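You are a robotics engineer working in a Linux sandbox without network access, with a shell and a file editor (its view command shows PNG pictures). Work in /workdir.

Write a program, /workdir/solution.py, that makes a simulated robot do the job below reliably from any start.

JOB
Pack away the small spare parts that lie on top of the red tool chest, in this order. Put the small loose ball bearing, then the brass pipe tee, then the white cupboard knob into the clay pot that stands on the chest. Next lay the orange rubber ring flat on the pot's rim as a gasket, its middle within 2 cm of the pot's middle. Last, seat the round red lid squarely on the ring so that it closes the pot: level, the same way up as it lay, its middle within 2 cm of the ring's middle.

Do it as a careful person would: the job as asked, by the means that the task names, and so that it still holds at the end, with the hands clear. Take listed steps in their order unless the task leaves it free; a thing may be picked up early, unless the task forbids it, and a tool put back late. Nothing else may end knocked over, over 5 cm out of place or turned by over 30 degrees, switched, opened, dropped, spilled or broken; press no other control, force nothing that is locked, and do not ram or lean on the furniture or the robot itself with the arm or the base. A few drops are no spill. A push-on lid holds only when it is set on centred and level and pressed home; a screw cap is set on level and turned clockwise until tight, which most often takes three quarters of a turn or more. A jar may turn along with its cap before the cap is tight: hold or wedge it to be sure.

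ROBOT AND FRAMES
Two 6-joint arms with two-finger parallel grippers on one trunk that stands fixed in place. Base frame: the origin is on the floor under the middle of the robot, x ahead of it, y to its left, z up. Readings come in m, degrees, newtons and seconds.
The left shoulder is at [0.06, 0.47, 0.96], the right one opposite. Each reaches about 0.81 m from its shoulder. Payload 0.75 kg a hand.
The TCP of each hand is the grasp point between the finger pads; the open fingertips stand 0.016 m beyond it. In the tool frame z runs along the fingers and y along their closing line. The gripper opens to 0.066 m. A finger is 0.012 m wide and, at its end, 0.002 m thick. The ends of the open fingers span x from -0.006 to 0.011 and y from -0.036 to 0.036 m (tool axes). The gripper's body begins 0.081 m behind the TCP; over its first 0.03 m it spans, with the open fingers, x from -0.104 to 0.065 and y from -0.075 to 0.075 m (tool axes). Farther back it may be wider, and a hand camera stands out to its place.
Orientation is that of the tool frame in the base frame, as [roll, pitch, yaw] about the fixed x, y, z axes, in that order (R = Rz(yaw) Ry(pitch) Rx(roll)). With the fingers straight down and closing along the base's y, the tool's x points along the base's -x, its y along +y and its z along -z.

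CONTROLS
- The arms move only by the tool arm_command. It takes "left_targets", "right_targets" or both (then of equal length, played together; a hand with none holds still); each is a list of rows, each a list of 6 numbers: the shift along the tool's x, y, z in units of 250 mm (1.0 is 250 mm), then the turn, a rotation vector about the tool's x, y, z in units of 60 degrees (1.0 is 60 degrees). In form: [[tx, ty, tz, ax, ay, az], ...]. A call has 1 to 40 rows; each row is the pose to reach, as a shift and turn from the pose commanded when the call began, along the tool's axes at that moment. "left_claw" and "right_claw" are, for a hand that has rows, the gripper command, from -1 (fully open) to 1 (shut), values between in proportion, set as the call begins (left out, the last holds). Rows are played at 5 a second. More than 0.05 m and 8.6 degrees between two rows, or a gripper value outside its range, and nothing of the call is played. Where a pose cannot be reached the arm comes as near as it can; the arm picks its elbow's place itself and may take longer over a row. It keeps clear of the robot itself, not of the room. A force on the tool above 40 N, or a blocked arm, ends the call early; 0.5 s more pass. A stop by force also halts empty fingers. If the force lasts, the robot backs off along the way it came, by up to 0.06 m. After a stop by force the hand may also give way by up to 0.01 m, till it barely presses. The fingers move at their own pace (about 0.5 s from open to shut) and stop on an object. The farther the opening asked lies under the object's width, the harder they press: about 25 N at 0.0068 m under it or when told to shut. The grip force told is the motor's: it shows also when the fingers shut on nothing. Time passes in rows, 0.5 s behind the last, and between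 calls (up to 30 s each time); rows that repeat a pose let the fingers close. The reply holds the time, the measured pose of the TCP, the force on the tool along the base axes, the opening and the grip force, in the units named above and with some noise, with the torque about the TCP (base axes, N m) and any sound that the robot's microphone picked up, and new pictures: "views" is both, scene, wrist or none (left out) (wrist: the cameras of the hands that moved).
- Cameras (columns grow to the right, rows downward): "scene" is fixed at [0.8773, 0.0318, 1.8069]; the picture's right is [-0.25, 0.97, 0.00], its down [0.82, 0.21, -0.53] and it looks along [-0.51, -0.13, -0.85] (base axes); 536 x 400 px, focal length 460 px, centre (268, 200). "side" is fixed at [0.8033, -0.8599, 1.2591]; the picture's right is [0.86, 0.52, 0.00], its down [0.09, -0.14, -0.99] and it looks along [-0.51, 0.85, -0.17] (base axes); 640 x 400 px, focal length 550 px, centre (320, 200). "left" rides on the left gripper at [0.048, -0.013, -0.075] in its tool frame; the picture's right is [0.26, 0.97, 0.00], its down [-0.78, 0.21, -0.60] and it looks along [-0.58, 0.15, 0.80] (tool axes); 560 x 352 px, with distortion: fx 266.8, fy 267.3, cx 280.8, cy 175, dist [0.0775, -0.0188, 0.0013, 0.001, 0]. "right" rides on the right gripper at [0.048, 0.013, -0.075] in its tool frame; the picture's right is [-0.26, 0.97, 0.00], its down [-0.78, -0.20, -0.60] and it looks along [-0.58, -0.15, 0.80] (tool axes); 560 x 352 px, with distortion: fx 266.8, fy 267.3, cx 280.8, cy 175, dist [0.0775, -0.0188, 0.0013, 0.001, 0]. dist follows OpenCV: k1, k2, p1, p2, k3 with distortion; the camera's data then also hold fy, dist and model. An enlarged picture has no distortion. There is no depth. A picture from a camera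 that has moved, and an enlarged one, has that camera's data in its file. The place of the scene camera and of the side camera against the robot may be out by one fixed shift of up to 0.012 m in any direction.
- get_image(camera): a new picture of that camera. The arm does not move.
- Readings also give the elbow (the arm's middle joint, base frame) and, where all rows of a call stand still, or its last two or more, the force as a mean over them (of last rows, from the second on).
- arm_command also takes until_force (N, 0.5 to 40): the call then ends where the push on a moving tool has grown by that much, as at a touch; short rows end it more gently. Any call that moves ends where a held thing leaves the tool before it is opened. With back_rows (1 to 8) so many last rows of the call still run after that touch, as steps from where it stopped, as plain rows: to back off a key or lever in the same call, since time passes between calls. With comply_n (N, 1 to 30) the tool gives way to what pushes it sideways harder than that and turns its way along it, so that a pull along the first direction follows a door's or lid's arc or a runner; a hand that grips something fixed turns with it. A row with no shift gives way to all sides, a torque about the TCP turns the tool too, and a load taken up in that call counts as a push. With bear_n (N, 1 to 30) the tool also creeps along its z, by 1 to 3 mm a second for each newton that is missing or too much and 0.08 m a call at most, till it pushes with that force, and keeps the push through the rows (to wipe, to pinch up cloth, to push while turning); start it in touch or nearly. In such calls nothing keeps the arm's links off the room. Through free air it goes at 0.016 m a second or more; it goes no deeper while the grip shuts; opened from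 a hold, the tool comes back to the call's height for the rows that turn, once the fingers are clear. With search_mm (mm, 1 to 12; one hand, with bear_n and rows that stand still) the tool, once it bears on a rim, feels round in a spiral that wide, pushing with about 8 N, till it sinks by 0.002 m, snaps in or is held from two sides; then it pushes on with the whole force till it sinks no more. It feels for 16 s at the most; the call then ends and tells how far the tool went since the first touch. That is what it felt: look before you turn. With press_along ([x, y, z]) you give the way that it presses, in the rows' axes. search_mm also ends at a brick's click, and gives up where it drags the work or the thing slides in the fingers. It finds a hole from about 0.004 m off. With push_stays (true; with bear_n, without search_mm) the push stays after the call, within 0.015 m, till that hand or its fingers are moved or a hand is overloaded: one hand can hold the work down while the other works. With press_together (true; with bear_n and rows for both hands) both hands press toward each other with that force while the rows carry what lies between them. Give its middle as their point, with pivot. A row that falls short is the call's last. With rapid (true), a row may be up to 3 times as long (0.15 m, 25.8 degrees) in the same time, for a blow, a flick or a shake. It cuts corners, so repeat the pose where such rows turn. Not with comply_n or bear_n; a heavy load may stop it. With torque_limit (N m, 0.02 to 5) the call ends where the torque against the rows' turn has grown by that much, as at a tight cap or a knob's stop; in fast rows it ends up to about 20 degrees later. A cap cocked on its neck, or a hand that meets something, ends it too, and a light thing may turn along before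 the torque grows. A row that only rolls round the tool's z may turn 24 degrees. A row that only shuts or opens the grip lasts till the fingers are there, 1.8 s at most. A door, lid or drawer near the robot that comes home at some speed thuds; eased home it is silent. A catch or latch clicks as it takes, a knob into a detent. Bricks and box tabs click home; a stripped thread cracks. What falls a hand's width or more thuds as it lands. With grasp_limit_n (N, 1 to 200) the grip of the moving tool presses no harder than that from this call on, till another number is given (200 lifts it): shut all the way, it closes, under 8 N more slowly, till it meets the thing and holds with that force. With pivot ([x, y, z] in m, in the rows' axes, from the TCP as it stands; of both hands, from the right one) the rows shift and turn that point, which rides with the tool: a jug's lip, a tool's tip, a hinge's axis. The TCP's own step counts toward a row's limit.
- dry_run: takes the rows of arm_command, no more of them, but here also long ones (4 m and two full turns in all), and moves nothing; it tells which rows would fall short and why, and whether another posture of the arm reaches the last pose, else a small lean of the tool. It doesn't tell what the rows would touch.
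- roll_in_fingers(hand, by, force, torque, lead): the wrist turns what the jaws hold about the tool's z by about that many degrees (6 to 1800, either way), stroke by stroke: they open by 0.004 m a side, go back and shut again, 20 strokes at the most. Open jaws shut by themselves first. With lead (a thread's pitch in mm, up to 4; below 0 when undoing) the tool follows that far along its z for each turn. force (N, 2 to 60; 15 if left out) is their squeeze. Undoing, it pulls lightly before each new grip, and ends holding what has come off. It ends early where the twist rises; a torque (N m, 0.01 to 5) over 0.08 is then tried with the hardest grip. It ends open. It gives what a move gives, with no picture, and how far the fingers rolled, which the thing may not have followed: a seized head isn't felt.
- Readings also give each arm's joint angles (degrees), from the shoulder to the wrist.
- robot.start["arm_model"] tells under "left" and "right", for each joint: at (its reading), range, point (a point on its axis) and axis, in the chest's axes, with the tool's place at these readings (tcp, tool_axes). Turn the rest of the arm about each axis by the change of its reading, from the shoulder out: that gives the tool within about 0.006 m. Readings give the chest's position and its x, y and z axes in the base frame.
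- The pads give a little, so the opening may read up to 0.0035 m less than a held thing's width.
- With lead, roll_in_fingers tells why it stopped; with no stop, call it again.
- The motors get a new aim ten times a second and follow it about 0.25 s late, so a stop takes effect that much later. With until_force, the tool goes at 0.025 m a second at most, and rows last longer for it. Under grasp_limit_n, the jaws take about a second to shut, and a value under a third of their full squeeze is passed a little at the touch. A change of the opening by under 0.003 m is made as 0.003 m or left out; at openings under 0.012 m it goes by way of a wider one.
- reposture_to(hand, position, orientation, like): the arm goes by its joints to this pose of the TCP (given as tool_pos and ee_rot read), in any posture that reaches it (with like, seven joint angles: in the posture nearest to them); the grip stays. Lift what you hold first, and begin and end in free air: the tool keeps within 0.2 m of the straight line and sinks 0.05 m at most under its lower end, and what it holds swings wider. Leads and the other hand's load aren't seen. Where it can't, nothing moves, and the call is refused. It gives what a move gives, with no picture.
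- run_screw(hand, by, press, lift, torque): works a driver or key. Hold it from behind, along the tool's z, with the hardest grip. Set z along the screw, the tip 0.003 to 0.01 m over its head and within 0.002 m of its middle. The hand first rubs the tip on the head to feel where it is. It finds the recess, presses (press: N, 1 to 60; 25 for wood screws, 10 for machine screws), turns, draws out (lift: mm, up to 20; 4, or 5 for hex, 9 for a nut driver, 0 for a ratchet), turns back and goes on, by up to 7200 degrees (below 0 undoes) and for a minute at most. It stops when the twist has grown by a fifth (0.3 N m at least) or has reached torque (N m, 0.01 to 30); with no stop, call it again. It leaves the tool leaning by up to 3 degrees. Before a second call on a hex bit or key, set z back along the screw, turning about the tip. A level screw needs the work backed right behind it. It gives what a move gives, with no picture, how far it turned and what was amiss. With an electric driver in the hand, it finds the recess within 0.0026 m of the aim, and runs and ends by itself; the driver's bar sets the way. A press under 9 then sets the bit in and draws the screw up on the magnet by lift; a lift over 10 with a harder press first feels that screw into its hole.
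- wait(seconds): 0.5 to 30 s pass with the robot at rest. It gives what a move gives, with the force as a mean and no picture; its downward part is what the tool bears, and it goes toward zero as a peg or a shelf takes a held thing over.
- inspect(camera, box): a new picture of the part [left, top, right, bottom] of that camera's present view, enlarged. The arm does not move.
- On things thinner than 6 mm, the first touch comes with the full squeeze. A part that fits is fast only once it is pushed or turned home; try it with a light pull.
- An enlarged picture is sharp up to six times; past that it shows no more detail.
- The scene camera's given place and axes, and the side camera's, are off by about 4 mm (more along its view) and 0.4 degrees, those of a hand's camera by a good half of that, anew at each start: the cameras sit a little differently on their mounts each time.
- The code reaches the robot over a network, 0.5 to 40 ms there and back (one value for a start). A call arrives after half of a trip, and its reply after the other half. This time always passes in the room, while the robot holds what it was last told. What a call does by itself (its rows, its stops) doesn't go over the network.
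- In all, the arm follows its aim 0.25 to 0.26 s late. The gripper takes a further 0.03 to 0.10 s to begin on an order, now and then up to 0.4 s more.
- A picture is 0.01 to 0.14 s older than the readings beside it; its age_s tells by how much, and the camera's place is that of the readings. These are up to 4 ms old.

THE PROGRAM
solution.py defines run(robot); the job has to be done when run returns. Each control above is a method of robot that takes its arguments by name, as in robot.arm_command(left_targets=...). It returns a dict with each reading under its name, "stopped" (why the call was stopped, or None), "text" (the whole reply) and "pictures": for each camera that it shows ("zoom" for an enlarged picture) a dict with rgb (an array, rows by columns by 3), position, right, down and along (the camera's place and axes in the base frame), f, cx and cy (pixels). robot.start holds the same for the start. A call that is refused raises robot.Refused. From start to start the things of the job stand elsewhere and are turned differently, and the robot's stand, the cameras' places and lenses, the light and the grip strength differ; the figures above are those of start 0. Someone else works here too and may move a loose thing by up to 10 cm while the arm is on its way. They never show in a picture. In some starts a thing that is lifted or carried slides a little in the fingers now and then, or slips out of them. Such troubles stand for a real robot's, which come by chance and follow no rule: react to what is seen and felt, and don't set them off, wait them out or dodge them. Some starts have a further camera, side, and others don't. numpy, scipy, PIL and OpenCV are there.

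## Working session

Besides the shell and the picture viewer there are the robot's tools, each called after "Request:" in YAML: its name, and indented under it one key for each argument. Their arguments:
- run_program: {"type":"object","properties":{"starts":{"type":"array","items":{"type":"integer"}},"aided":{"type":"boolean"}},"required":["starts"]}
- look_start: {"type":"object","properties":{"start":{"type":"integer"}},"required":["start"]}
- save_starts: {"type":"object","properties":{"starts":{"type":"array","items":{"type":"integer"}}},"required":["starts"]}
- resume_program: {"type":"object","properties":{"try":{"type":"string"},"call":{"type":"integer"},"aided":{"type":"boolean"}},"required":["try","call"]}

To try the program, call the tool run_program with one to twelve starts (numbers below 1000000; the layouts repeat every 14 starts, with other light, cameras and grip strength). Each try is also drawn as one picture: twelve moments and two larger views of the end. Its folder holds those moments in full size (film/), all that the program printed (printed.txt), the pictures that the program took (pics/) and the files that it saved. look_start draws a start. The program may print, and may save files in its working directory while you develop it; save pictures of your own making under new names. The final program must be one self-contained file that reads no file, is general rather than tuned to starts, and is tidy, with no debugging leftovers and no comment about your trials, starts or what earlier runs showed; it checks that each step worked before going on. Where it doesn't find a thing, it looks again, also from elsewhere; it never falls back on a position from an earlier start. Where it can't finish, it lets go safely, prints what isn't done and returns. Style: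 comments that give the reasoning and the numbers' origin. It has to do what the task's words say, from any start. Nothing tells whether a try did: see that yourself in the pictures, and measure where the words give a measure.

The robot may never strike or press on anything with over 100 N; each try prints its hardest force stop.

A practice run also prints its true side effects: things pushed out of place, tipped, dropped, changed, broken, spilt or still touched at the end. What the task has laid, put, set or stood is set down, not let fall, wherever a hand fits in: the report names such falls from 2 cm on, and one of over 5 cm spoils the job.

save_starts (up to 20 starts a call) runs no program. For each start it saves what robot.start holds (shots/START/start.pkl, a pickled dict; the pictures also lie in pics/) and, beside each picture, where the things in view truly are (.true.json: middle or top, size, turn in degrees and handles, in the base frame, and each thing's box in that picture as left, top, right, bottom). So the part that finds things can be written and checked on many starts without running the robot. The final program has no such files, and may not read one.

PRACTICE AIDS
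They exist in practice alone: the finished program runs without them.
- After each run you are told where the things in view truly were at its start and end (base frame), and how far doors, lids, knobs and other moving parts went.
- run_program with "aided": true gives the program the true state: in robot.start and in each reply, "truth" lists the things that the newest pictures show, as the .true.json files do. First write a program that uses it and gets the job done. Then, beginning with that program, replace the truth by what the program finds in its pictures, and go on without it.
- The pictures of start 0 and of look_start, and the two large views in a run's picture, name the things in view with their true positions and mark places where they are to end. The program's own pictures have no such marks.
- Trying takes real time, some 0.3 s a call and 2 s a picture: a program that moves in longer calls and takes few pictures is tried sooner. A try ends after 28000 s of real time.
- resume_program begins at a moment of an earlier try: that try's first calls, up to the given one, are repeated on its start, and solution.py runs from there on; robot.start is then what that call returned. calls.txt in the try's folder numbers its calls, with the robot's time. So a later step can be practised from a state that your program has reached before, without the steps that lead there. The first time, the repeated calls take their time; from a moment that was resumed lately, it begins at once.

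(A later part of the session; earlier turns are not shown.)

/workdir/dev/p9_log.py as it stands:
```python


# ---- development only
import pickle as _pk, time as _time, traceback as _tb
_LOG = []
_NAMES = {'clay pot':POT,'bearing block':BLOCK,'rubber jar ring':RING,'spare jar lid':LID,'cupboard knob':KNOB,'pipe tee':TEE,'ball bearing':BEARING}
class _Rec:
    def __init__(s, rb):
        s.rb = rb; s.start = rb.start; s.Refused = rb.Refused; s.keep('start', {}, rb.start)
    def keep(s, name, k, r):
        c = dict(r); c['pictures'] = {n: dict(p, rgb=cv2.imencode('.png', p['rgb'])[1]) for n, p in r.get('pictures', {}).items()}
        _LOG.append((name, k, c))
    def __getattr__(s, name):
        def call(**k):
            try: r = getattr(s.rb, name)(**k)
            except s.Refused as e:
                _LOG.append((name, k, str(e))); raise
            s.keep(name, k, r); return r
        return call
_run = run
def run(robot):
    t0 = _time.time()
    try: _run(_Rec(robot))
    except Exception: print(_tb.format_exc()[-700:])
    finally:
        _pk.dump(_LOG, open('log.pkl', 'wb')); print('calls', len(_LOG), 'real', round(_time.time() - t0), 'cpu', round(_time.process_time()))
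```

View /tmp/a.png

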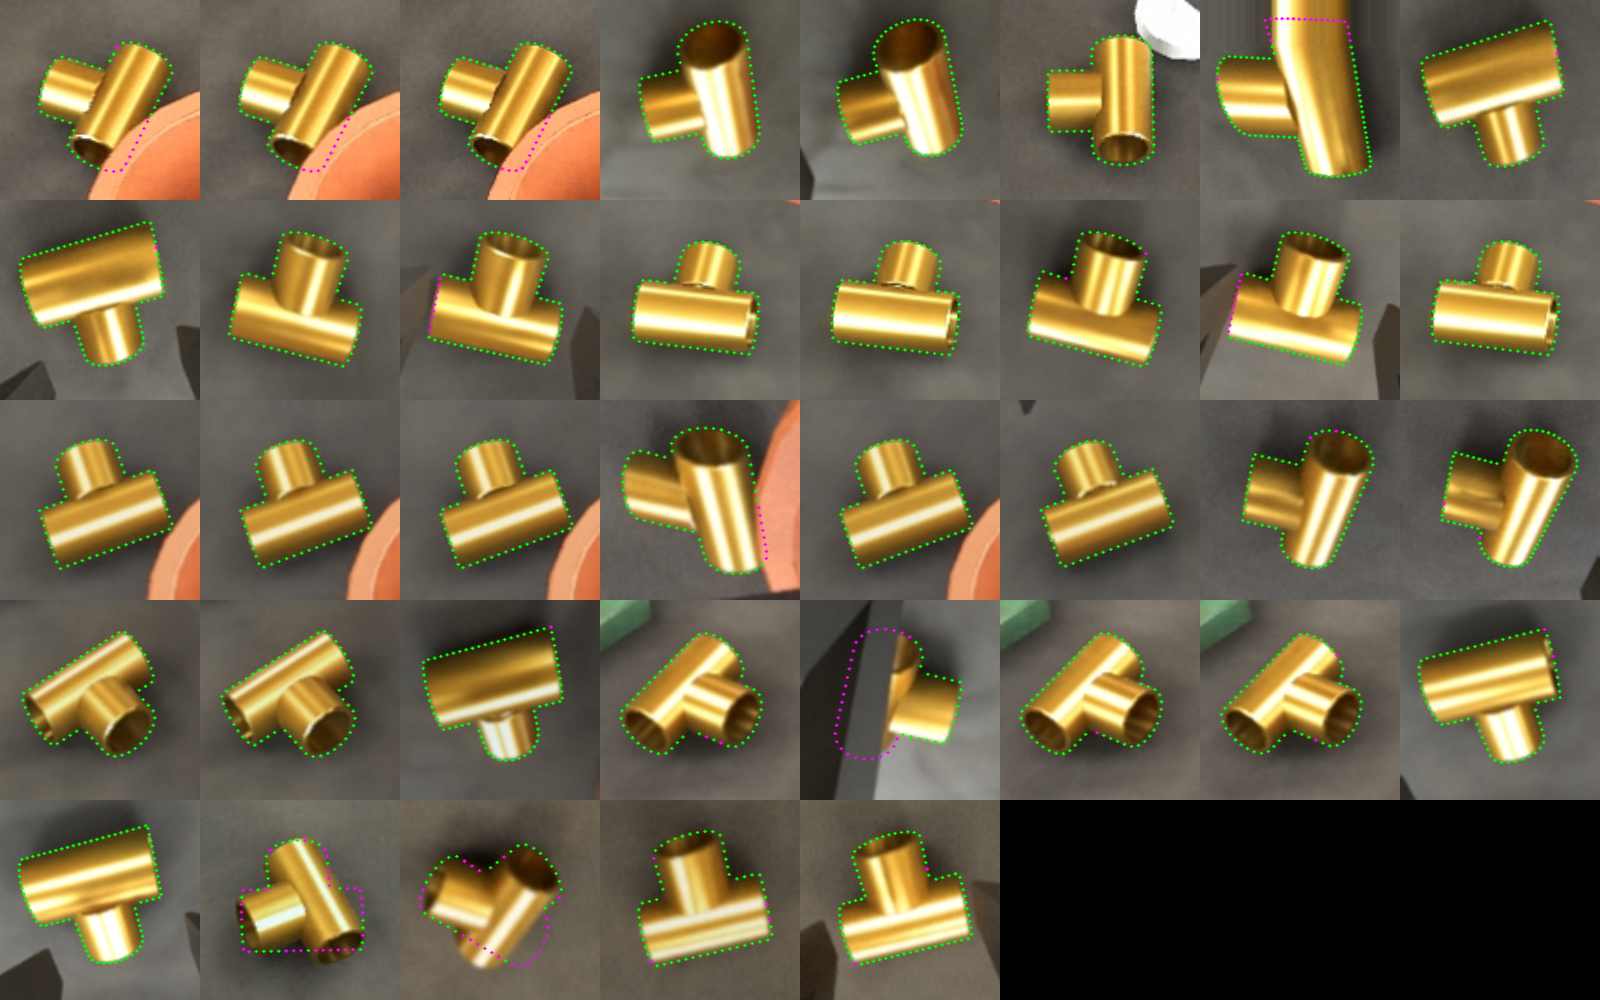

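```bash
cd /workdir; ls; ls dev; wc -l dev/p*.py; cat dev/build.sh; cat dev/p1_base.py
```

```text
__pycache__
dev
pics
runs
shots
solution.py
start0
base0.py
build.sh
cases.py
fit0.py
geo.py
kin.py
mont.py
p1_base.py
p2_vision.py
p3_arm.py
p4_plan.py
p5_job.py
p9_log.py
replay.py
sub.py
testdet.py
testfing.py
testtrack.py
zoomlog.py
  265 dev/p1_base.py
  628 dev/p2_vision.py
  151 dev/p3_arm.py
  170 dev/p4_plan.py
  406 dev/p5_job.py
   26 dev/p9_log.py
 1646 total
#!/bin/sh
cd /workdir
cat dev/p1_base.py dev/p2_vision.py dev/p3_arm.py dev/p4_plan.py dev/p5_job.py > solution.py
[ "$1" = final ] || cat dev/p9_log.py >> solution.py
python3 -m py_compile solution.py
"""Put the bearing, the tee and the knob into the clay pot; close it with the ring and the lid.

The arms' readings are off by degrees and the cameras' places by millimetres, while the lid
overlaps the ring by 2 mm. So every picture is fitted with the outlines of the things, and one
Kalman filter draws from these fits where the things are and how arms and cameras are off.
All motion is planned in that corrected frame. Units are metres and radians; shapes are in mm.
"""
from dataclasses import dataclass, field

import cv2
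import numpy as np
from scipy.ndimage import map_coordinates
from scipy.spatial.transform import Rotation

MM = 1e-3
DEG = np.pi / 180
UP = np.array([0.0, 0.0, 1.0])

# The chest's top, measured in enlarged pictures: a dark mat inside a red border.
TOP = 0.898
MAT_SIZE = np.array([0.410, 0.639])
BORDER = 0.014


class Trouble(Exception):
    """The present attempt has failed; another one may work."""


class Slip(Trouble):
    """The hand has lost what it held."""


class GiveUp(Exception):
    """The job cannot be finished."""


# ---------------------------------------------------------------- geometry

def turn_x(a):
    c, s = np.cos(a), np.sin(a)
    return np.array([[1.0, 0, 0], [0, c, -s], [0, s, c]])


def turn_y(a):
    c, s = np.cos(a), np.sin(a)
    return np.array([[c, 0, s], [0, 1.0, 0], [-s, 0, c]])


def turn_z(a):
    c, s = np.cos(a), np.sin(a)
    return np.array([[c, -s, 0], [s, c, 0], [0, 0, 1.0]])


def turn(vector):
    return cv2.Rodrigues(np.array(vector, float))[0]


def turn_vector(matrix):
    return Rotation.from_matrix(matrix).as_rotvec()


def wrap(angle):
    return (angle + np.pi) % (2 * np.pi) - np.pi


def norm(vector, axis=None):
    return np.linalg.norm(vector, axis=axis)


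@dataclass
class Pose:
    """A frame: its origin p and its axes, the columns of R."""
    p: np.ndarray
    R: np.ndarray

    def __call__(self, points):
        return points @ self.R.T + self.p

    def __mul__(self, other):
        return Pose(self(other.p), self.R @ other.R)

    def inverse(self):
        return Pose(-self.R.T @ self.p, self.R.T)

    def shifted(self, shift):
        return Pose(self.p + shift, self.R)

    def nudged(self, error):
        """Shifted by error[:3] and turned about its own origin by error[3:]."""
        return Pose(self.p + error[:3], turn(error[3:]) @ self.R)

    def toward(self, other, part):
        return Pose(self.p + part * (other.p - self.p),
                    turn(part * turn_vector(other.R @ self.R.T)) @ self.R)


BASE = Pose(np.zeros(3), np.eye(3))


def free_twists(axes, origin):
    """Rows (velocity at the base's origin, spin) for three shifts and three turns about origin."""
    return np.block([[axes.T, np.zeros((3, 3))], [np.cross(origin, axes.T), axes.T]])


# ---------------------------------------------------------------- the arms' geometry

# From the task's text and robot.start["arm_model"].
SHOULDERS = {"left": np.array([0.06, 0.47, 0.96]), "right": np.array([0.06, -0.47, 0.96])}
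UPPER_ARM, FOREARM, HAND_LENGTH = 0.3059, 0.300, 0.1998
TOOL_AXES = np.array([[0, 0, 1.0], [0, 1, 0], [-1, 0, 0]])
FULL_GAP = 0.066

# Joints as counted here: waist, shoulder (down from level), elbow (from straight), forearm
# roll, wrist bend, hand roll. The limits keep well inside the true ones, and the wrist stays
# 8 mm short of the stretched arm's length, near which the arm no longer follows a pose.
JOINT_LOW = np.array([-120, -125, 0, -80, 15, -150]) * DEG
JOINT_HIGH = np.array([120, -12, 150, 80, 119, 150]) * DEG
REACH = UPPER_ARM + FOREARM - 0.008


def forward(side, q):
    """The tool's pose, the joints' axes and a point on each axis."""
    waist = turn_z(q[0])
    upper = waist @ turn_y(q[1])
    fore = upper @ turn_y(q[2])
    rolled = fore @ turn_x(q[3])
    hand = rolled @ turn_y(q[4]) @ turn_x(q[5])
    shoulder = SHOULDERS[side]
    elbow = shoulder + UPPER_ARM * upper[:, 0]
    wrist = elbow + FOREARM * fore[:, 0]
    axes = np.array([UP, upper[:, 1], fore[:, 1], fore[:, 0], rolled[:, 1], hand[:, 0]])
    points = np.array([shoulder, shoulder, elbow, wrist, wrist, wrist])
    return Pose(wrist + HAND_LENGTH * hand[:, 0], hand @ TOOL_AXES), axes, points


def inverse(side, tool):
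    """Joints for a tool pose, elbow up; out of reach the elbow comes out straight."""
    wrist = tool.p - HAND_LENGTH * tool.R[:, 2] - SHOULDERS[side]
    cos = (wrist @ wrist - UPPER_ARM ** 2 - FOREARM ** 2) / (2 * UPPER_ARM * FOREARM)
    elbow = np.arccos(min(max(cos, -1), 1))
    waist = np.arctan2(wrist[1], wrist[0])
    shoulder = -(np.arctan2(wrist[2], np.hypot(wrist[0], wrist[1]))
                 + np.arctan2(FOREARM * np.sin(elbow), UPPER_ARM + FOREARM * np.cos(elbow)))
    rest = (turn_z(waist) @ turn_y(shoulder + elbow)).T @ tool.R @ TOOL_AXES.T
    return np.array([waist, shoulder, elbow, np.arctan2(rest[1, 0], -rest[2, 0]),
                     np.arccos(min(max(rest[0, 0], -1), 1)), np.arctan2(rest[0, 1], rest[0, 2])])


def hand_axes(heading, tilt):
    """Fingers down, leaning by tilt toward heading. The closing line stays level."""
    return turn_z(heading) @ turn_y(-tilt) @ np.diag([-1.0, 1, -1])


def heading_from(side, point):
    return np.arctan2(point[1] - SHOULDERS[side][1], point[0] - SHOULDERS[side][0])


# A finger as the hand's camera shows it (tool axes, mm, y counted from its inner tip): a wedge
# whose end lies 4 mm off the tool's axis, and a rounded block behind it.
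WEDGE_END = np.array([[x, y, 16] for x in (-1.0, 9.1) for y in (-0.1, 1.5)])
WEDGE_ROOT = np.array([[x, y, -31.2] for x in (-18.8, 17.8) for y in (4.8, 24.1)])
FINGER_BLOCK = np.array(
    [[18 + 10.6 * np.cos(a), y, -50.4 + 10.6 * np.sin(a)]
     for a in np.arange(-60, 91, 30) * DEG for y in (6, 28)]
    + [[-27, y, -48] for y in (6, 28)] + WEDGE_ROOT.tolist())
TIP = np.array([4.0, 0, 16]) * MM


def both_fingers(points, gap):
    one = points * MM + [0, gap / 2, 0]
    return [one, one * [1, -1, 1]]


def finger_hulls(gap):
    return both_fingers(np.vstack([WEDGE_END, WEDGE_ROOT]), gap) + both_fingers(FINGER_BLOCK, gap)


def grid(xs, ys, z):
    return np.array([[x, y, z] for x in xs for y in ys], float)


# Points on the hand for clearance tests. The body's spans are the task's: the fingers' rail,
# the camera and the housing opposite it.
FINGER_SKIN = np.vstack(
    [WEDGE_END + t * (WEDGE_ROOT - WEDGE_END) for t in np.linspace(0, 1, 13)]
    + [[[x, y + t * dy, 16 - 47.2 * t]] for t in np.linspace(0, 1, 7)
       for x, y, dy in ((4 - 4.5 * t, 1.5, 22.6), (4 - 4.5 * t, -0.1, 4.9))]
    + [FINGER_BLOCK, grid((-20, 0, 20), (7, 28), -65)])
BODY_SKIN = MM * np.vstack([grid((-22, 0, 22), np.linspace(-75, 75, 11), -81),
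                            grid((36, 52, 68), (-26, -9, 9, 26), -68),
                            grid((-104, -84, -63, -42), (-26, 0, 26), -85)])


def hand_skin(gap):
    return np.vstack(both_fingers(FINGER_SKIN, gap) + [BODY_SKIN])


# ---------------------------------------------------------------- the things' shapes

def circle(radius, z, n=32):
    a = np.arange(n) * 2 * np.pi / n
    return MM * np.column_stack([radius * np.cos(a), radius * np.sin(a), np.full(n, z)])


def lathe(*profile, n=32):
    """A convex solid of revolution through the given (radius, height) pairs."""
    return np.vstack([circle(radius, z, n) for radius, z in profile])


def lying(radius, start, end, axis, centre):
    """A cylinder along x (axis 0) or y (axis 1)."""
    points = lathe((radius, start), (radius, end), n=20)
    return points[:, [2, 0, 1] if axis == 0 else [0, 2, 1]] + MM * np.array(centre)


@dataclass
class Figure:
    """A union of convex point sets, perhaps with a round hole (its upper and lower circle)."""
    hulls: list
    hole: tuple = None
    through: bool = True


@dataclass(eq=False)
class Kind:
    name: str
    body: Figure            # what it hides in a picture
    colour: str
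    posts: list             # upright cylinders round it, to keep clear of: x, y, radius, height
    mark: Figure = None     # the part that shows the colour, where that isn't the whole body
    yaws: list = field(default_factory=lambda: [0.0])
    width: float = 0.0      # between the fingers
    detail: float = 0.0     # px per mm that a picture needs to show it


# All sizes were measured in enlarged pictures; each origin is the middle of the thing's foot.
POT_HEIGHT, POT_MOUTH, POT_FLOOR, POT_FLOOR_RADIUS = 0.072, 0.0345, 0.005, 0.0235
RING_HEIGHT = 0.003
POT = Kind("clay pot",
           Figure([lathe((41.4, 60), (41.4, 71), (40.5, 72)), lathe((26.6, 0), (35.7, 60))],
                  (circle(35, 72, 40), circle(34.2, 67, 40)), through=False),
           "orange", [(0, 0, 42, 72)])
RING = Kind("rubber ring",
            Figure([lathe((39.8, 0), (39.8, 3))], (circle(31, 3, 40), circle(31, 0, 40))),
            "orange", [(0, 0, 40, 3)], width=0.009)
LID = Kind("red lid", Figure([lathe((33.7, 0), (33.7, 10))]),
           "red", [(0, 0, 34, 10)], width=0.001)
# The bearing's steel mirrors the mat, so it is known by its red seal.
BEARING = Kind("ball bearing", Figure([lathe((13.3, 0), (13.3, 10), n=24)]),
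               "red", [(0, 0, 13, 10)], width=0.026, detail=0.9,
               mark=Figure([lathe((10.4, 9.6), n=24)], (circle(7, 9.6, 20), circle(7, 9.5, 20))))
TEE = Kind("pipe tee",
           Figure([lying(9, -17, 17, 0, (0, -6.5, 9)), lying(9, -6.5, 15.5, 1, (0, 0, 9))]),
           "gold", [(-9, -6.5, 11, 18), (9, -6.5, 11, 18), (0, 7, 11, 18)],
           yaws=list(np.arange(0, 360, 15) * DEG), detail=0.8)
KNOB = Kind("cupboard knob",
            Figure([lathe((11, 0), (15.5, 4.5), (15, 9.5), (7, 14), n=20),
                    lathe((7, 14), (8, 24), n=20)]),
            "white", [(0, 0, 16, 12), (0, 0, 8, 24)], width=0.031, detail=0.8)
BLOCK = Kind("bearing block",
             Figure([MM * np.vstack([grid((-55, 55), (-20, 20), z) for z in (0, 12)]),
                     lying(30, -15, 15, 1, (0, 0, 34))]),
             "green", [(-15, 0, 23, 62), (15, 0, 23, 62), (0, 0, 18, 75),
                       (-38, 0, 27, 13), (38, 0, 27, 13)],
             yaws=list(np.arange(0, 180, 10) * DEG))
```

```bash
cd /workdir; cat dev/p2_vision.py
```

```text
# ---------------------------------------------------------------- pictures

class Lens:
    """A camera at a pose (x right, y down, z along) with a picture's intrinsics."""

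    def __init__(self, pose, picture):
        self.pose = pose
        self.focal = np.array([picture["f"], picture.get("fy", picture["f"])])
        self.centre = np.array([picture["cx"], picture["cy"]])
        self.dist = picture.get("dist")
        self.size = np.array(picture["rgb"].shape[1::-1])

    def depth(self, points):
        return (points - self.pose.p) @ self.pose.R[:, 2]

    def detail(self, points):
        """Pixels per millimetre."""
        return MM * self.focal[0] / np.maximum(self.depth(points), 0.004)

    def project(self, points):
        local = (points - self.pose.p) @ self.pose.R
        xy = local[..., :2] / np.maximum(local[..., 2:], 0.004)
        if self.dist is not None:
            k1, k2, p1, p2, k3 = self.dist
            # The polynomial holds only within the picture; beyond it, it is kept constant.
            x, y = np.clip(xy[..., 0], -1.3, 1.3), np.clip(xy[..., 1], -0.9, 0.9)
            r2 = x * x + y * y
            xy = (xy * (1 + r2 * (k1 + r2 * (k2 + r2 * k3)))[..., None]
                  + np.stack([2 * p1 * x * y + p2 * (r2 + 2 * x * x),
                              p1 * (r2 + 2 * y * y) + 2 * p2 * x * y], -1))
        return self.centre + self.focal * xy

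    def on_level(self, pixel, near):
        """The point at near's height that shows at pixel (Newton steps from near)."""
        point = np.array(near, float)
        for _ in range(4):
            uv = self.project(point + MM * np.array([[0, 0, 0], [1, 0, 0], [0, 1, 0]]))
            point[:2] += MM * np.linalg.lstsq((uv[1:] - uv[0]).T, pixel - uv[0], rcond=None)[0]
        return point

    def shows(self, pixels, margin=3):
        return np.all((pixels > margin) & (pixels < self.size - 1 - margin), axis=-1)


def hull_of(pixels):
    return cv2.convexHull(pixels.astype(np.float32), returnPoints=False)[:, 0]


def outward_normals(polygon):
    edges = np.roll(polygon, -1, 0) - polygon
    normals = edges[:, ::-1] * [1, -1] / (norm(edges, 1)[:, None] + 1e-9)
    return normals * np.sign(np.sum(normals * (polygon - polygon.mean(0))) + 1e-9)


def within(polygon, pixels, margin):
    normals = outward_normals(polygon)
    return np.all(pixels @ normals.T - np.sum(normals * polygon, 1) < margin, axis=1)


def hole_outline(figure, pose, lens):
    """A hole's visible edge: its points, the normals into it, and which lie on its upper circle."""
    upper, lower = pose(figure.hole[0]), pose(figure.hole[1])
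    pixels = lens.project(upper)
    normals = -outward_normals(pixels)
    normals = normals + np.roll(normals, 1, 0)
    normals /= norm(normals, 1)[:, None] + 1e-9
    on_upper = np.sum((pixels - lens.project(lower)) * normals, 1) > 0
    return np.where(on_upper[:, None], upper, lower), normals, on_upper


def outline(figure, pose, lens, backdrop=()):
    """Points on a figure's outline, some 4 px apart, and the outward normals in the picture.
    Before the backdrop (hulls of its own colour) the outer edge is left out."""
    polygons, pieces = [], []
    for hull in figure.hulls:
        points = pose(hull)
        pixels = lens.project(points)
        order = hull_of(pixels)
        points, polygon = points[order], pixels[order]
        lengths = norm(np.roll(polygon, -1, 0) - polygon, 1) + 1e-9
        ends = np.concatenate([[0], np.cumsum(lengths)])
        count = int(np.clip(ends[-1] / 4, 16, 80))
        along = (np.arange(count) + 0.5) * ends[-1] / count
        i = np.searchsorted(ends, along) - 1
        t = ((along - ends[i]) / lengths[i])[:, None]
        polygons.append(polygon)
        pieces.append((points[i] * (1 - t) + np.roll(points, -1, 0)[i] * t,
                       outward_normals(polygon)[i]))
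    found = []
    for k, (points, normals) in enumerate(pieces):
        free = np.ones(len(points), bool)
        for polygon in polygons[:k] + polygons[k + 1:]:
            free &= ~within(polygon, lens.project(points), 1.5)
        for pixels in map(lens.project, backdrop):
            free &= ~within(pixels[hull_of(pixels)], lens.project(points), -2.0)
        found.append((points[free], normals[free]))
    if figure.hole:
        points, normals, on_upper = hole_outline(figure, pose, lens)
        sharp = on_upper | figure.through
        found.append((points[sharp], normals[sharp]))
    return np.vstack([f[0] for f in found]), np.vstack([f[1] for f in found])


def fill(mask, pixels, value=1):
    corners = np.clip(pixels[hull_of(pixels)], -4000, 4000)
    cv2.fillConvexPoly(mask, np.round(corners * 8).astype(np.int32), value, shift=3)


def silhouette(figure, pose, lens):
    mask = np.zeros(lens.size[::-1], np.uint8)
    for hull in figure.hulls:
        fill(mask, lens.project(pose(hull)))
    if figure.hole and figure.through:
        fill(mask, lens.project(hole_outline(figure, pose, lens)[0]), 0)
    return mask


def grown(mask, pixels):
    return cv2.dilate(mask, cv2.getStructuringElement(cv2.MORPH_ELLIPSE, (2 * pixels + 1,) * 2))


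def ramp(value, low, high):
    return np.clip((value - low) / (high - low), 0, 1)


def find_steps(image, hidden, pixels, normals, span):
    """Along each normal, the offset of the steepest fall within span px, and whether there is one."""
    offsets = np.arange(-span - 1.5, span + 1.6, 0.5)
    line = pixels[:, None] + offsets[None, :, None] * normals[:, None]
    where = [line[..., 1], line[..., 0]]
    values = map_coordinates(image, where, order=1, cval=np.nan)
    values[map_coordinates(hidden, where, order=0) > 0] = np.nan
    fall = np.nan_to_num(values[:, :-4] - values[:, 4:], nan=-1e3)
    offsets = offsets[2:-2]
    best = np.argmax(fall * (1 - 0.3 * (offsets / span) ** 2), 1).clip(1, len(offsets) - 2)
    before, peak, after = (fall[np.arange(len(best)), best + k] for k in (-1, 0, 1))
    # 20 levels over 2 px stand well above the grain and the mat's mottle.
    found = (peak > 20) & (np.minimum(before, after) > 0) & (peak > np.maximum(before, after) - 2)
    fine = np.clip((before - after) / np.minimum(before - 2 * peak + after, -1e-3), -1, 1)
    return offsets[best] + 0.25 * fine, found


class View:
    """One picture, with the arms' readings at that moment."""

    # Hue from and to in degrees, with room for overexposure, which turns red and orange
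    # toward yellow; then the least saturation.
    HUES = {"red": (-28, 12, 0.20), "orange": (11, 42, 0.20),
            "gold": (30, 64, 0.27), "green": (75, 180, 0.11)}

    def __init__(self, picture, source, arms):
        self.picture, self.source = picture, source
        self.given = Pose(np.array(picture["position"]),
                          np.column_stack([picture[k] for k in ("right", "down", "along")]))
        self.joints = {arm: arm.joints for arm in arms}
        self.gaps = {arm: arm.gap for arm in arms}
        self.rgb = picture["rgb"].astype(np.float32)
        self.grey = np.full(3, 90.0, np.float32)
        self._reliefs, self._colours = {}, {}

    def relief(self, colour):
        """An image that is higher on things of that colour than on what lies around them."""
        if colour not in self._reliefs:
            r, g, b = cv2.split(self.rgb)
            if colour == "red":
                # Capped, so that a gleam on the lid's wall is no edge; orange counts against it.
                image = 2 * np.minimum(r - g, 110) - 4 * np.maximum(g - b - 0.1 * (r - g) - 8, 0)
            elif colour == "gold":
                # Brass is either deep yellow or gleams white; the cap hides its stripes.
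                image = 2.5 * np.minimum(np.maximum(250 * (g - b) / (g + 20), r - 130), 100)
            elif colour == "green":
                image = 4 * g - 3 * r - b
            elif colour == "dark":
                image = -0.7 * (r + g + b)
            else:
                image = 2 * r - b
            self._reliefs[colour] = cv2.GaussianBlur(image, (0, 0), 0.7)
        return self._reliefs[colour]

    def balance(self, mat):
        """Take the mat, which is grey, as the measure of colour cast and brightness."""
        pixels = self.rgb[mat > 0][::7]
        pixels = pixels[np.ptp(pixels, axis=1) < 0.3 * pixels.max(1)] if len(pixels) else pixels
        if len(pixels) > 200:
            self.grey = np.median(pixels, 0)
            self._colours.clear()

    def colour(self, name):
        """How well each pixel shows that colour, from 0 to 1."""
        if name not in self._colours:
            rgb = cv2.GaussianBlur(self.rgb, (0, 0), 0.5)
            # Clipped channels have lost their cast, so the correction fades out toward white.
            gain = (self.grey.mean() / self.grey) ** (0.7 * ramp(rgb.min(2), 250, 170))[..., None]
            hue, sat, value = cv2.split(cv2.cvtColor(np.float32(rgb * gain), cv2.COLOR_RGB2HSV))
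            if name == "white":
                level = min(1.5 * self.grey.mean(), 205)
                match = ramp(sat, 0.26, 0.16) * ramp(value, level - 15, level + 15)
            else:
                low, high, least = self.HUES[name]
                hue = (hue + 90) % 360 - 90
                match = (ramp(hue, low - 2, low + 2) * ramp(hue, high + 3, high - 3)
                         * ramp(sat, least - 0.06, least + 0.06) * ramp(sat * value, 6, 14))
            self._colours[name] = np.float32(match)
        return self._colours[name]


# ---------------------------------------------------------------- what is known

class Belief:
    """One Gaussian over all small errors: of the things' poses, the cameras and the joints."""

    def __init__(self):
        self.mean, self.cov = np.zeros(0), np.zeros((0, 0))

    def add(self, sigma):
        block = slice(len(self.mean), len(self.mean) + len(sigma))
        self.mean = np.pad(self.mean, (0, len(sigma)))
        self.cov = np.pad(self.cov, (0, len(sigma)))
        self.cov[block, block] = np.diag(np.square(sigma))
        return block

    def fade(self, block, keep, cov):
        """Keep that share of what is known of a block; the rest returns to the prior cov."""
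        self.mean[block] *= keep
        self.cov[block, :] *= keep
        self.cov[:, block] *= keep
        self.cov[block, block] += (1 - keep ** 2) * cov


def spread(shift, spin):
    """Covariance of a pose from its standard deviations in mm and degrees."""
    return np.diag(np.concatenate([np.ones(3) * shift * MM, np.ones(3) * spin * DEG]) ** 2)


class FixedCamera:
    def __init__(self, name, belief):
        self.name = name
        # The task: a shift of up to 12 mm, 4 mm more, and 0.4 degrees.
        self.block = belief.add([8 * MM] * 3 + [0.4 * DEG] * 3)

    def camera(self, view, x):
        """The camera's true pose, and how each error moves it."""
        pose = view.given.nudged(x[self.block])
        twists = np.zeros((len(x), 6))
        twists[self.block] = free_twists(np.eye(3), pose.p)
        return pose, twists


class Thing:
    """A thing with its pose in the base frame or, while it is held, in that hand's tool frame."""

    def __init__(self, kind, belief):
        self.kind, self.belief = kind, belief
        self.block = belief.add(np.zeros(6))
        self.rest = None        # None while its place is not known
        self.last = None        # the spot on the mat where it was last known
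        self.holder, self.width = None, 0.0
        self.slack = np.zeros((6, 6))   # how far it may have moved between two pictures

    def put(self, pose, cov, slack, holder=None):
        self.rest, self.slack, self.holder = pose, slack, holder
        self.belief.fade(self.block, 0, cov)

    def lay(self, point, yaw=0.0, doubt=10):
        """It lies level at about that point: only x, y and the yaw are uncertain."""
        spin = 10 * (len(self.kind.yaws) > 1)
        self.last = np.append(point[:2], TOP)
        self.put(Pose(np.array(point), turn_z(yaw)), spread((doubt, doubt, 0.3), (0.3, 0.3, spin)),
                 spread((5, 5, 0), (0, 0, spin / 2)))

    def forget(self):
        if self.rest is not None:
            self.last = np.append(self.pose.p[:2], TOP)
        self.rest = self.holder = None

    @property
    def local(self):
        return self.rest.nudged(self.belief.mean[self.block])

    @property
    def pose(self):
        return self.holder.tool * self.local if self.holder else self.local

    def place(self, view, x):
        """Its pose at the time of a view, and how each error moves it."""
        frame, twists = BASE, np.zeros((len(x), 6))
        if self.holder:
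            frame, twists = self.holder.true_tool(view.joints[self.holder], x)
        pose = frame * self.rest.nudged(x[self.block])
        twists[self.block] = free_twists(frame.R, pose.p)
        return pose, twists

    def outline(self, pose, lens, backdrop):
        return outline(self.kind.mark or self.kind.body, pose, lens, backdrop)


class MatEdge(Thing):
    """A side of the mat, along its own x with the border at +y: a landmark that never moves."""

    def __init__(self, belief, pose, length):
        super().__init__(Kind("mat", Figure([]), "border", []), belief)
        self.points = np.outer(np.linspace(-0.47, 0.47, 40) * length, [1, 0, 0])
        self.put(pose, spread((4, 4, 0.5), (0.1, 0.1, 0.5)), np.zeros((6, 6)))

    def outline(self, pose, lens, backdrop):
        points = pose(self.points)
        points = points[lens.depth(points) > 0.03]
        pixels = lens.project(points)
        along = lens.project(points + MM * pose.R[:, 0]) - pixels
        inward = lens.project(points - MM * pose.R[:, 1]) - pixels
        normals = along[:, ::-1] * [1, -1] / (norm(along, 1)[:, None] + 1e-9)
        return points, normals * np.sign(np.sum(normals * inward, 1))[:, None]


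@dataclass
class Match:
    """How one thing's outline fits a picture."""
    thing: Thing
    pixels: np.ndarray
    jacobian: np.ndarray    # px along the normal for each error in the belief
    offsets: np.ndarray     # px from the outline to the step found in the picture
    found: np.ndarray
    sigma: np.ndarray
    visible: float          # share of the outline

    @property
    def hits(self):
        return int(np.sum(self.found & (np.abs(self.offsets) < 0.8 * self.sigma)))

    @property
    def quality(self):
        return self.hits / max(len(self.offsets), 8)


class World:
    """Keeps the belief in step with the pictures."""

    def __init__(self):
        self.belief = Belief()
        self.arms = []
        self.things = {kind: Thing(kind, self.belief)
                       for kind in (RING, POT, BLOCK, LID, BEARING, TEE, KNOB)}
        self.mat, self.edges = None, []
        # Blur and bloom make bright things look some tenths of a pixel larger.
        self.bloom = self.belief.add([0.0])

    def placed(self):
        return [thing for thing in self.things.values() if thing.rest is not None]

    def lens(self, view, x=None):
        return Lens(view.source.camera(view, self.belief.mean if x is None else x)[0], view.picture)

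    def mat_mask(self, lens, margin):
        """The mat in a picture, grown by margin. It is drawn in tiles for the lens's distortion."""
        mask = np.zeros(lens.size[::-1], np.uint8)
        xs, ys = (np.linspace(-1, 1, 9) * (size / 2 + margin) for size in MAT_SIZE)
        for i in range(8):
            for j in range(8):
                tile = self.mat(grid(xs[i:i + 2], ys[j:j + 2], 0))
                if lens.depth(tile).min() > 0.01:
                    fill(mask, lens.project(tile))
        return mask

    def robot_mask(self, view, lens, x):
        """What the robot hides in a view."""
        mask = np.zeros(lens.size[::-1], np.uint8)
        for arm in self.arms:
            tool = arm.true_tool(view.joints[arm], x)[0]
            hulls = [tool(hull) for hull in finger_hulls(view.gaps[arm])]
            if arm is not view.source:
                joints = forward(arm.name, view.joints[arm])[2]
                cube = 0.035 * np.vstack([grid((-1, 1), (-1, 1), z) for z in (-1, 1)])
                hulls += [tool(np.vstack([BODY_SKIN, BODY_SKIN - 0.06 * UP]))]
                hulls += [np.vstack([cube + a, cube + b]) for a, b in
                          ((joints[1], joints[2]), (joints[2], joints[3]),
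                           (joints[3], tool(-0.12 * UP)))]
                hulls = [hull for hull in hulls if lens.depth(hull).min() > 0.05]
            for hull in hulls:
                fill(mask, lens.project(hull))
        return grown(mask, 3)

    def layers(self, view, x, things, hidden):
        """The things in view from near to far, each with what hides it."""
        pose, camera_twists = view.source.camera(view, x)
        lens = Lens(pose, view.picture)
        placed = [(thing, *thing.place(view, x)) for thing in things]

        def distance(entry):
            thing, pose, _ = entry
            if thing.holder or not thing.kind.posts:
                return 0 if thing.holder else np.inf
            # What lies on the pot hides the pot, and the lid the ring, from wherever above.
            return norm((pose.p - lens.pose.p)[:2]) - 10 * max(pose.p[2] - TOP - 0.02, 0)

        for thing, pose, twists in sorted(placed, key=distance):
            hulls = thing.kind.body.hulls
            if hulls and not thing.holder:
                points = pose(np.vstack(hulls))
                if lens.depth(points).min() < 0.02 or not lens.shows(lens.project(points)).any():
                    continue
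            yield thing, pose, twists - camera_twists, lens, hidden
            if hulls:
                hidden = hidden | grown(silhouette(thing.kind.body, pose, lens), 1)

    def matches(self, view, x, things, hidden, span):
        result, pot = [], self.things[POT]
        for thing, pose, twists, lens, hidden in self.layers(view, x, things, hidden):
            if lens.detail(pose.p) < thing.kind.detail:
                continue
            backdrop = []
            if thing.kind is RING and pot in things and pose.p[2] > TOP + 0.05:
                backdrop = [pot.place(view, x)[0](hull) for hull in POT.body.hulls]
            points, normals = thing.outline(pose, lens, backdrop)
            pixels = lens.project(points) + x[self.bloom] * normals
            free = lens.shows(pixels)
            for side in (-1.5, 1.5):
                probe = np.round(pixels + side * normals).astype(int)[free]
                free[free] = hidden[probe[:, 1], probe[:, 0]] == 0
            if free.sum() < 4:
                continue
            points, normals, pixels = points[free], normals[free], pixels[free]
            relief = view.relief(thing.kind.colour)
            offsets, found = find_steps(relief, hidden, pixels, normals, span)
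            nudged = lens.project(points + 0.1 * MM * np.eye(3)[:, None]) - lens.project(points)
            slope = np.sum(nudged * normals, 2).T / (0.1 * MM)
            jacobian = np.hstack([slope, np.cross(points, slope)]) @ twists.T
            jacobian[:, self.bloom] = 1
            # Neighbouring points err together: a pixel of blur and 0.8 mm of shape each.
            sigma = np.hypot(1.2, 0.8 * lens.detail(points))
            result.append(Match(thing, pixels, jacobian, offsets, found, sigma, free.mean()))
        return result

    def solve(self, matches, x, cov, span):
        """One robust Gauss-Newton step from x; gives the new mean and covariance."""
        if not matches:
            return self.belief.mean.copy(), cov
        jacobian = np.vstack([m.jacobian for m in matches])
        offsets, found, sigma = (np.concatenate([getattr(m, key) for m in matches])
                                 for key in ("offsets", "found", "sigma"))
        step = np.zeros(len(x))
        for scale in (span / 2, span / 4, span / 6):
            miss = (offsets - jacobian @ step) / np.maximum(scale, 0.45 * sigma)
            weights = found / (1 + miss ** 2) / sigma ** 2
            system = np.eye(len(x)) + cov @ (jacobian.T * weights) @ jacobian
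            step = np.linalg.solve(
                system, cov @ (jacobian.T @ (weights * offsets)) + self.belief.mean - x)
        after = np.linalg.solve(system, cov)
        return x + step, (after + after.T) / 2

    def converge(self, view, things, hidden, cov):
        """Pull the outlines onto the picture; from several guesses where the prior is wide."""
        mean = self.belief.mean
        first = self.matches(view, mean, things, hidden, 3)
        if not first:
            return mean, []
        doubt = max(np.median(np.sum((m.jacobian @ cov) * m.jacobian, 1)) for m in first) ** 0.5
        spans = [s for s in (24, 24, 16, 11, 7) if s < 3 * doubt] + [5, 4, 3]
        root = np.linalg.cholesky(cov + 1e-10 * np.eye(len(mean)))
        guesses = mean + np.random.default_rng(0).standard_normal((6, len(mean))) @ root.T
        best = (-1, None, None)
        for x in [mean, *guesses]:
            for span in spans:
                x = self.solve(self.matches(view, x, things, hidden, span), x, cov, span)[0]
            matches = self.matches(view, x, things, hidden, 3)
            hits = sum(m.hits for m in matches)
            if hits > best[0]:
                best = (hits, x, matches)
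            if doubt < 4 or hits > 0.8 * sum(len(m.offsets) for m in matches):
                break
        return best[1:]

    def track(self, view):
        """Learn from a view. Gives the things seen in their places and those missing from them."""
        belief = self.belief
        belief.fade(self.bloom, 0, np.array([[0.4 ** 2]]))
        things = self.placed() + self.edges
        lens = self.lens(view)
        hidden = self.robot_mask(view, lens, belief.mean)
        view.balance(self.mat_mask(lens, -0.02) & ~hidden)

        loose = belief.cov.copy()
        for thing in things:
            loose[thing.block, thing.block] += thing.slack
        x, matches = self.converge(view, things, hidden, loose)

        coloured = {}
        for thing, pose, _, lens, over in self.layers(view, x, self.placed(), hidden):
            area = silhouette(thing.kind.mark or thing.kind.body, pose, lens) & ~over
            if area.sum() > 25:
                coloured[thing] = view.colour(thing.kind.colour)[area > 0].mean()
        seen = {m.thing for m in matches if m.quality > 0.55 and (
            m.thing in self.edges or m.visible > 0.2 and coloured.get(m.thing, 0) > 0.3)}
        missing = {m.thing for m in matches
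                   if m.visible > 0.4 and coloured.get(m.thing, 1) < 0.2} - seen

        # A thing gets only as much of its slack as it has really moved, so that things at
        # rest go on serving as landmarks.
        cov = belief.cov.copy()
        for thing in seen:
            moved = (x - belief.mean)[thing.block]
            share = moved @ np.linalg.pinv(thing.slack) @ moved
            cov[thing.block, thing.block] += min(0.002 + 0.5 * share, 1) * thing.slack
        present = [thing for thing in things if thing not in missing]
        for span in (4, 3, 3):
            matches = [m for m in self.matches(view, x, present, hidden, span) if m.thing in seen]
            x, after = self.solve(matches, x, cov, span)
        belief.mean, belief.cov = x, after
        return seen, missing

    def find_mat(self, view):
        """Slide the mat's rectangle over a plan view: red just outside it, none just inside."""
        step = 0.003
        xs, ys = np.arange(0.1, 1.0, step), np.arange(-0.8, 0.8, step)
        cells = np.stack(np.broadcast_arrays(xs[:, None], ys[None, :], TOP), -1)
        redness = np.float32(ramp(view.relief("red") / (view.rgb.mean(2) + 30), 0.3, 0.9))
        plan = cv2.remap(redness, self.lens(view).project(cells).astype(np.float32), None,
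                         cv2.INTER_LINEAR)
        half = np.round((MAT_SIZE / 2 + 0.05) / step)
        offsets = step * np.stack(np.mgrid[-half[0]:half[0] + 1, -half[1]:half[1] + 1], -1)
        best = (0, None, None)
        for yaw in np.arange(-6, 6.1, 1.5) * DEG:
            beyond = np.max(np.abs(offsets @ turn_z(yaw)[:2, :2]) - MAT_SIZE / 2, -1)
            border, inner = (beyond > 0) & (beyond < BORDER), (beyond < 0) & (beyond > -2 * BORDER)
            template = np.float32(border / border.sum() - 1.5 * inner / inner.sum())
            _, score, _, (j, i) = cv2.minMaxLoc(cv2.matchTemplate(plan, template, cv2.TM_CCORR))
            if score > best[0]:
                best = (score, cells[i + int(half[0]), j + int(half[1])], yaw)
        if best[0] < 0.12:
            return False
        self.mat = Pose(best[1], turn_z(best[2]))
        for k in range(4):
            axes = turn_z(k * np.pi / 2)
            side = Pose(axes[:, 1] * MAT_SIZE[1 - k % 2] / 2, axes)
            self.edges.append(MatEdge(self.belief, self.mat * side, MAT_SIZE[k % 2]))
        return True

    def candidates(self, view, thing, near=None, reach=0.0):
        """Places on the mat where a view shows that colour in that shape: (score, point, yaw)."""
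        kind, lens, x = thing.kind, self.lens(view), self.belief.mean
        figure = kind.mark or kind.body
        hidden = self.robot_mask(view, lens, x)
        usable = 1 - hidden
        view.balance(self.mat_mask(lens, -0.02) & usable)
        others = [other for other in self.placed() if other is not thing]
        for other, pose, *_ in self.layers(view, x, others, hidden):
            usable &= ~grown(silhouette(other.kind.body, pose, lens), 2)
        pad = 160
        known = np.pad(np.float32(usable), pad)
        colour = np.pad(view.colour(kind.colour), pad) * known

        # Perspective changes little over 4 cm, so one template serves each such cell.
        cell = 0.04
        spots = self.mat(grid(*(np.arange(-s / 2 + 0.01, s / 2 + 0.01, cell) for s in MAT_SIZE), 0))
        if near is not None:
            spots = spots[norm((spots - near)[:, :2], 1) < reach + cell]
        corners = grid(*[(-0.55 * cell, 0.55 * cell)] * 2, 0)
        found = []
        for spot in spots[(lens.depth(spots) > 0.07) & (lens.detail(spots) > 1.05 * kind.detail)]:
            at = lens.project(spot)
            moves = lens.project(spot + corners) - at
            for yaw in kind.yaws:
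                pose = Pose(spot, turn_z(yaw))
                pixels = lens.project(pose(np.vstack(figure.hulls)))
                band = 2 + max(2, int(2 * lens.detail(spot)))
                low = np.floor(pixels.min(0)).astype(int) - band - 1
                high = np.ceil(pixels.max(0)).astype(int) + band + 2
                first = low + np.floor(moves.min(0)).astype(int) + pad
                last = high + np.ceil(moves.max(0)).astype(int) + pad
                if first.min() < 0 or np.any(last > lens.size + 2 * pad):
                    break
                window = np.s_[first[1]:last[1], first[0]:last[0]]
                if colour[window].sum() < 0.02 * np.prod(high - low):
                    break
                patch = Lens(lens.pose, view.picture)
                patch.centre, patch.size = lens.centre - low, high - low
                inner = silhouette(figure, pose, patch)
                shares = []
                # Colours bleed by 2 px, so the band that should be free of them begins there.
                for zone in (inner, grown(inner, band) - grown(inner, 2)):
                    hit, shown = (cv2.matchTemplate(image[window], np.float32(zone), cv2.TM_CCORR)
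                                  for image in (colour, known))
                    shares.append(hit / np.maximum(shown, 0.6 * zone.sum() + 1))
                _, score, _, where = cv2.minMaxLoc(shares[0] - 0.7 * shares[1])
                if score > 0.08:
                    point = lens.on_level(at + first - pad + where - low, spot)
                    if np.all(np.abs(self.mat.inverse()(point)[:2]) < MAT_SIZE / 2 + 0.005):
                        found.append((score, point, yaw))
        best = []
        for entry in sorted(found, key=lambda entry: -entry[0]):
            if all(norm(entry[1] - other[1]) > 0.025 for other in best):
                best.append(entry)
        return best[:4]

    def find(self, view, thing, near=None, reach=0.0):
        """Search a view for a thing on the mat; it counts as found where its outline fits."""
        last, mean, cov = thing.last, self.belief.mean, self.belief.cov
        for score, point, yaw in self.candidates(view, thing, near, reach):
            if score < 0.35:
                break
            self.belief.mean, self.belief.cov = mean.copy(), cov.copy()
            thing.lay(point, yaw)
            if thing in self.track(view)[0]:
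                return True
        thing.rest, thing.last, self.belief.mean, self.belief.cov = None, last, mean, cov
        return False

    def fit_fingers(self, view):
        """Learn how a hand's camera sits on its mount from the fingers before a bright floor."""
        arm = view.source
        wedges = Figure(finger_hulls(view.gaps[arm])[:2])
        fingers = Thing(Kind("fingers", wedges, "dark", []), self.belief)
        fingers.put(BASE, np.zeros((6, 6)), np.zeros((6, 6)), arm)
        self.belief.fade(self.bloom, 0, np.array([[0.3 ** 2]]))
        # Only the wedges' outer two thirds stand clear of the blocks behind them.
        lens = self.lens(view)
        shown = np.zeros(lens.size[::-1], np.uint8)
        for wedge in wedges.hulls:
            fill(shown, lens.project(arm.tool(np.vstack(
                [wedge[:4], wedge[:4] + 0.5 * (wedge[4:] - wedge[:4])]))))
        hidden = 1 - grown(shown, 30)
        x, matches = self.converge(view, [fingers], hidden, self.belief.cov)
        if not matches or matches[0].quality < 0.7:
            return False
        matches[0].sigma = np.full(len(matches[0].sigma), 1.0)
        self.belief.mean, self.belief.cov = self.solve(matches, x, self.belief.cov, 3)
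        return True
```

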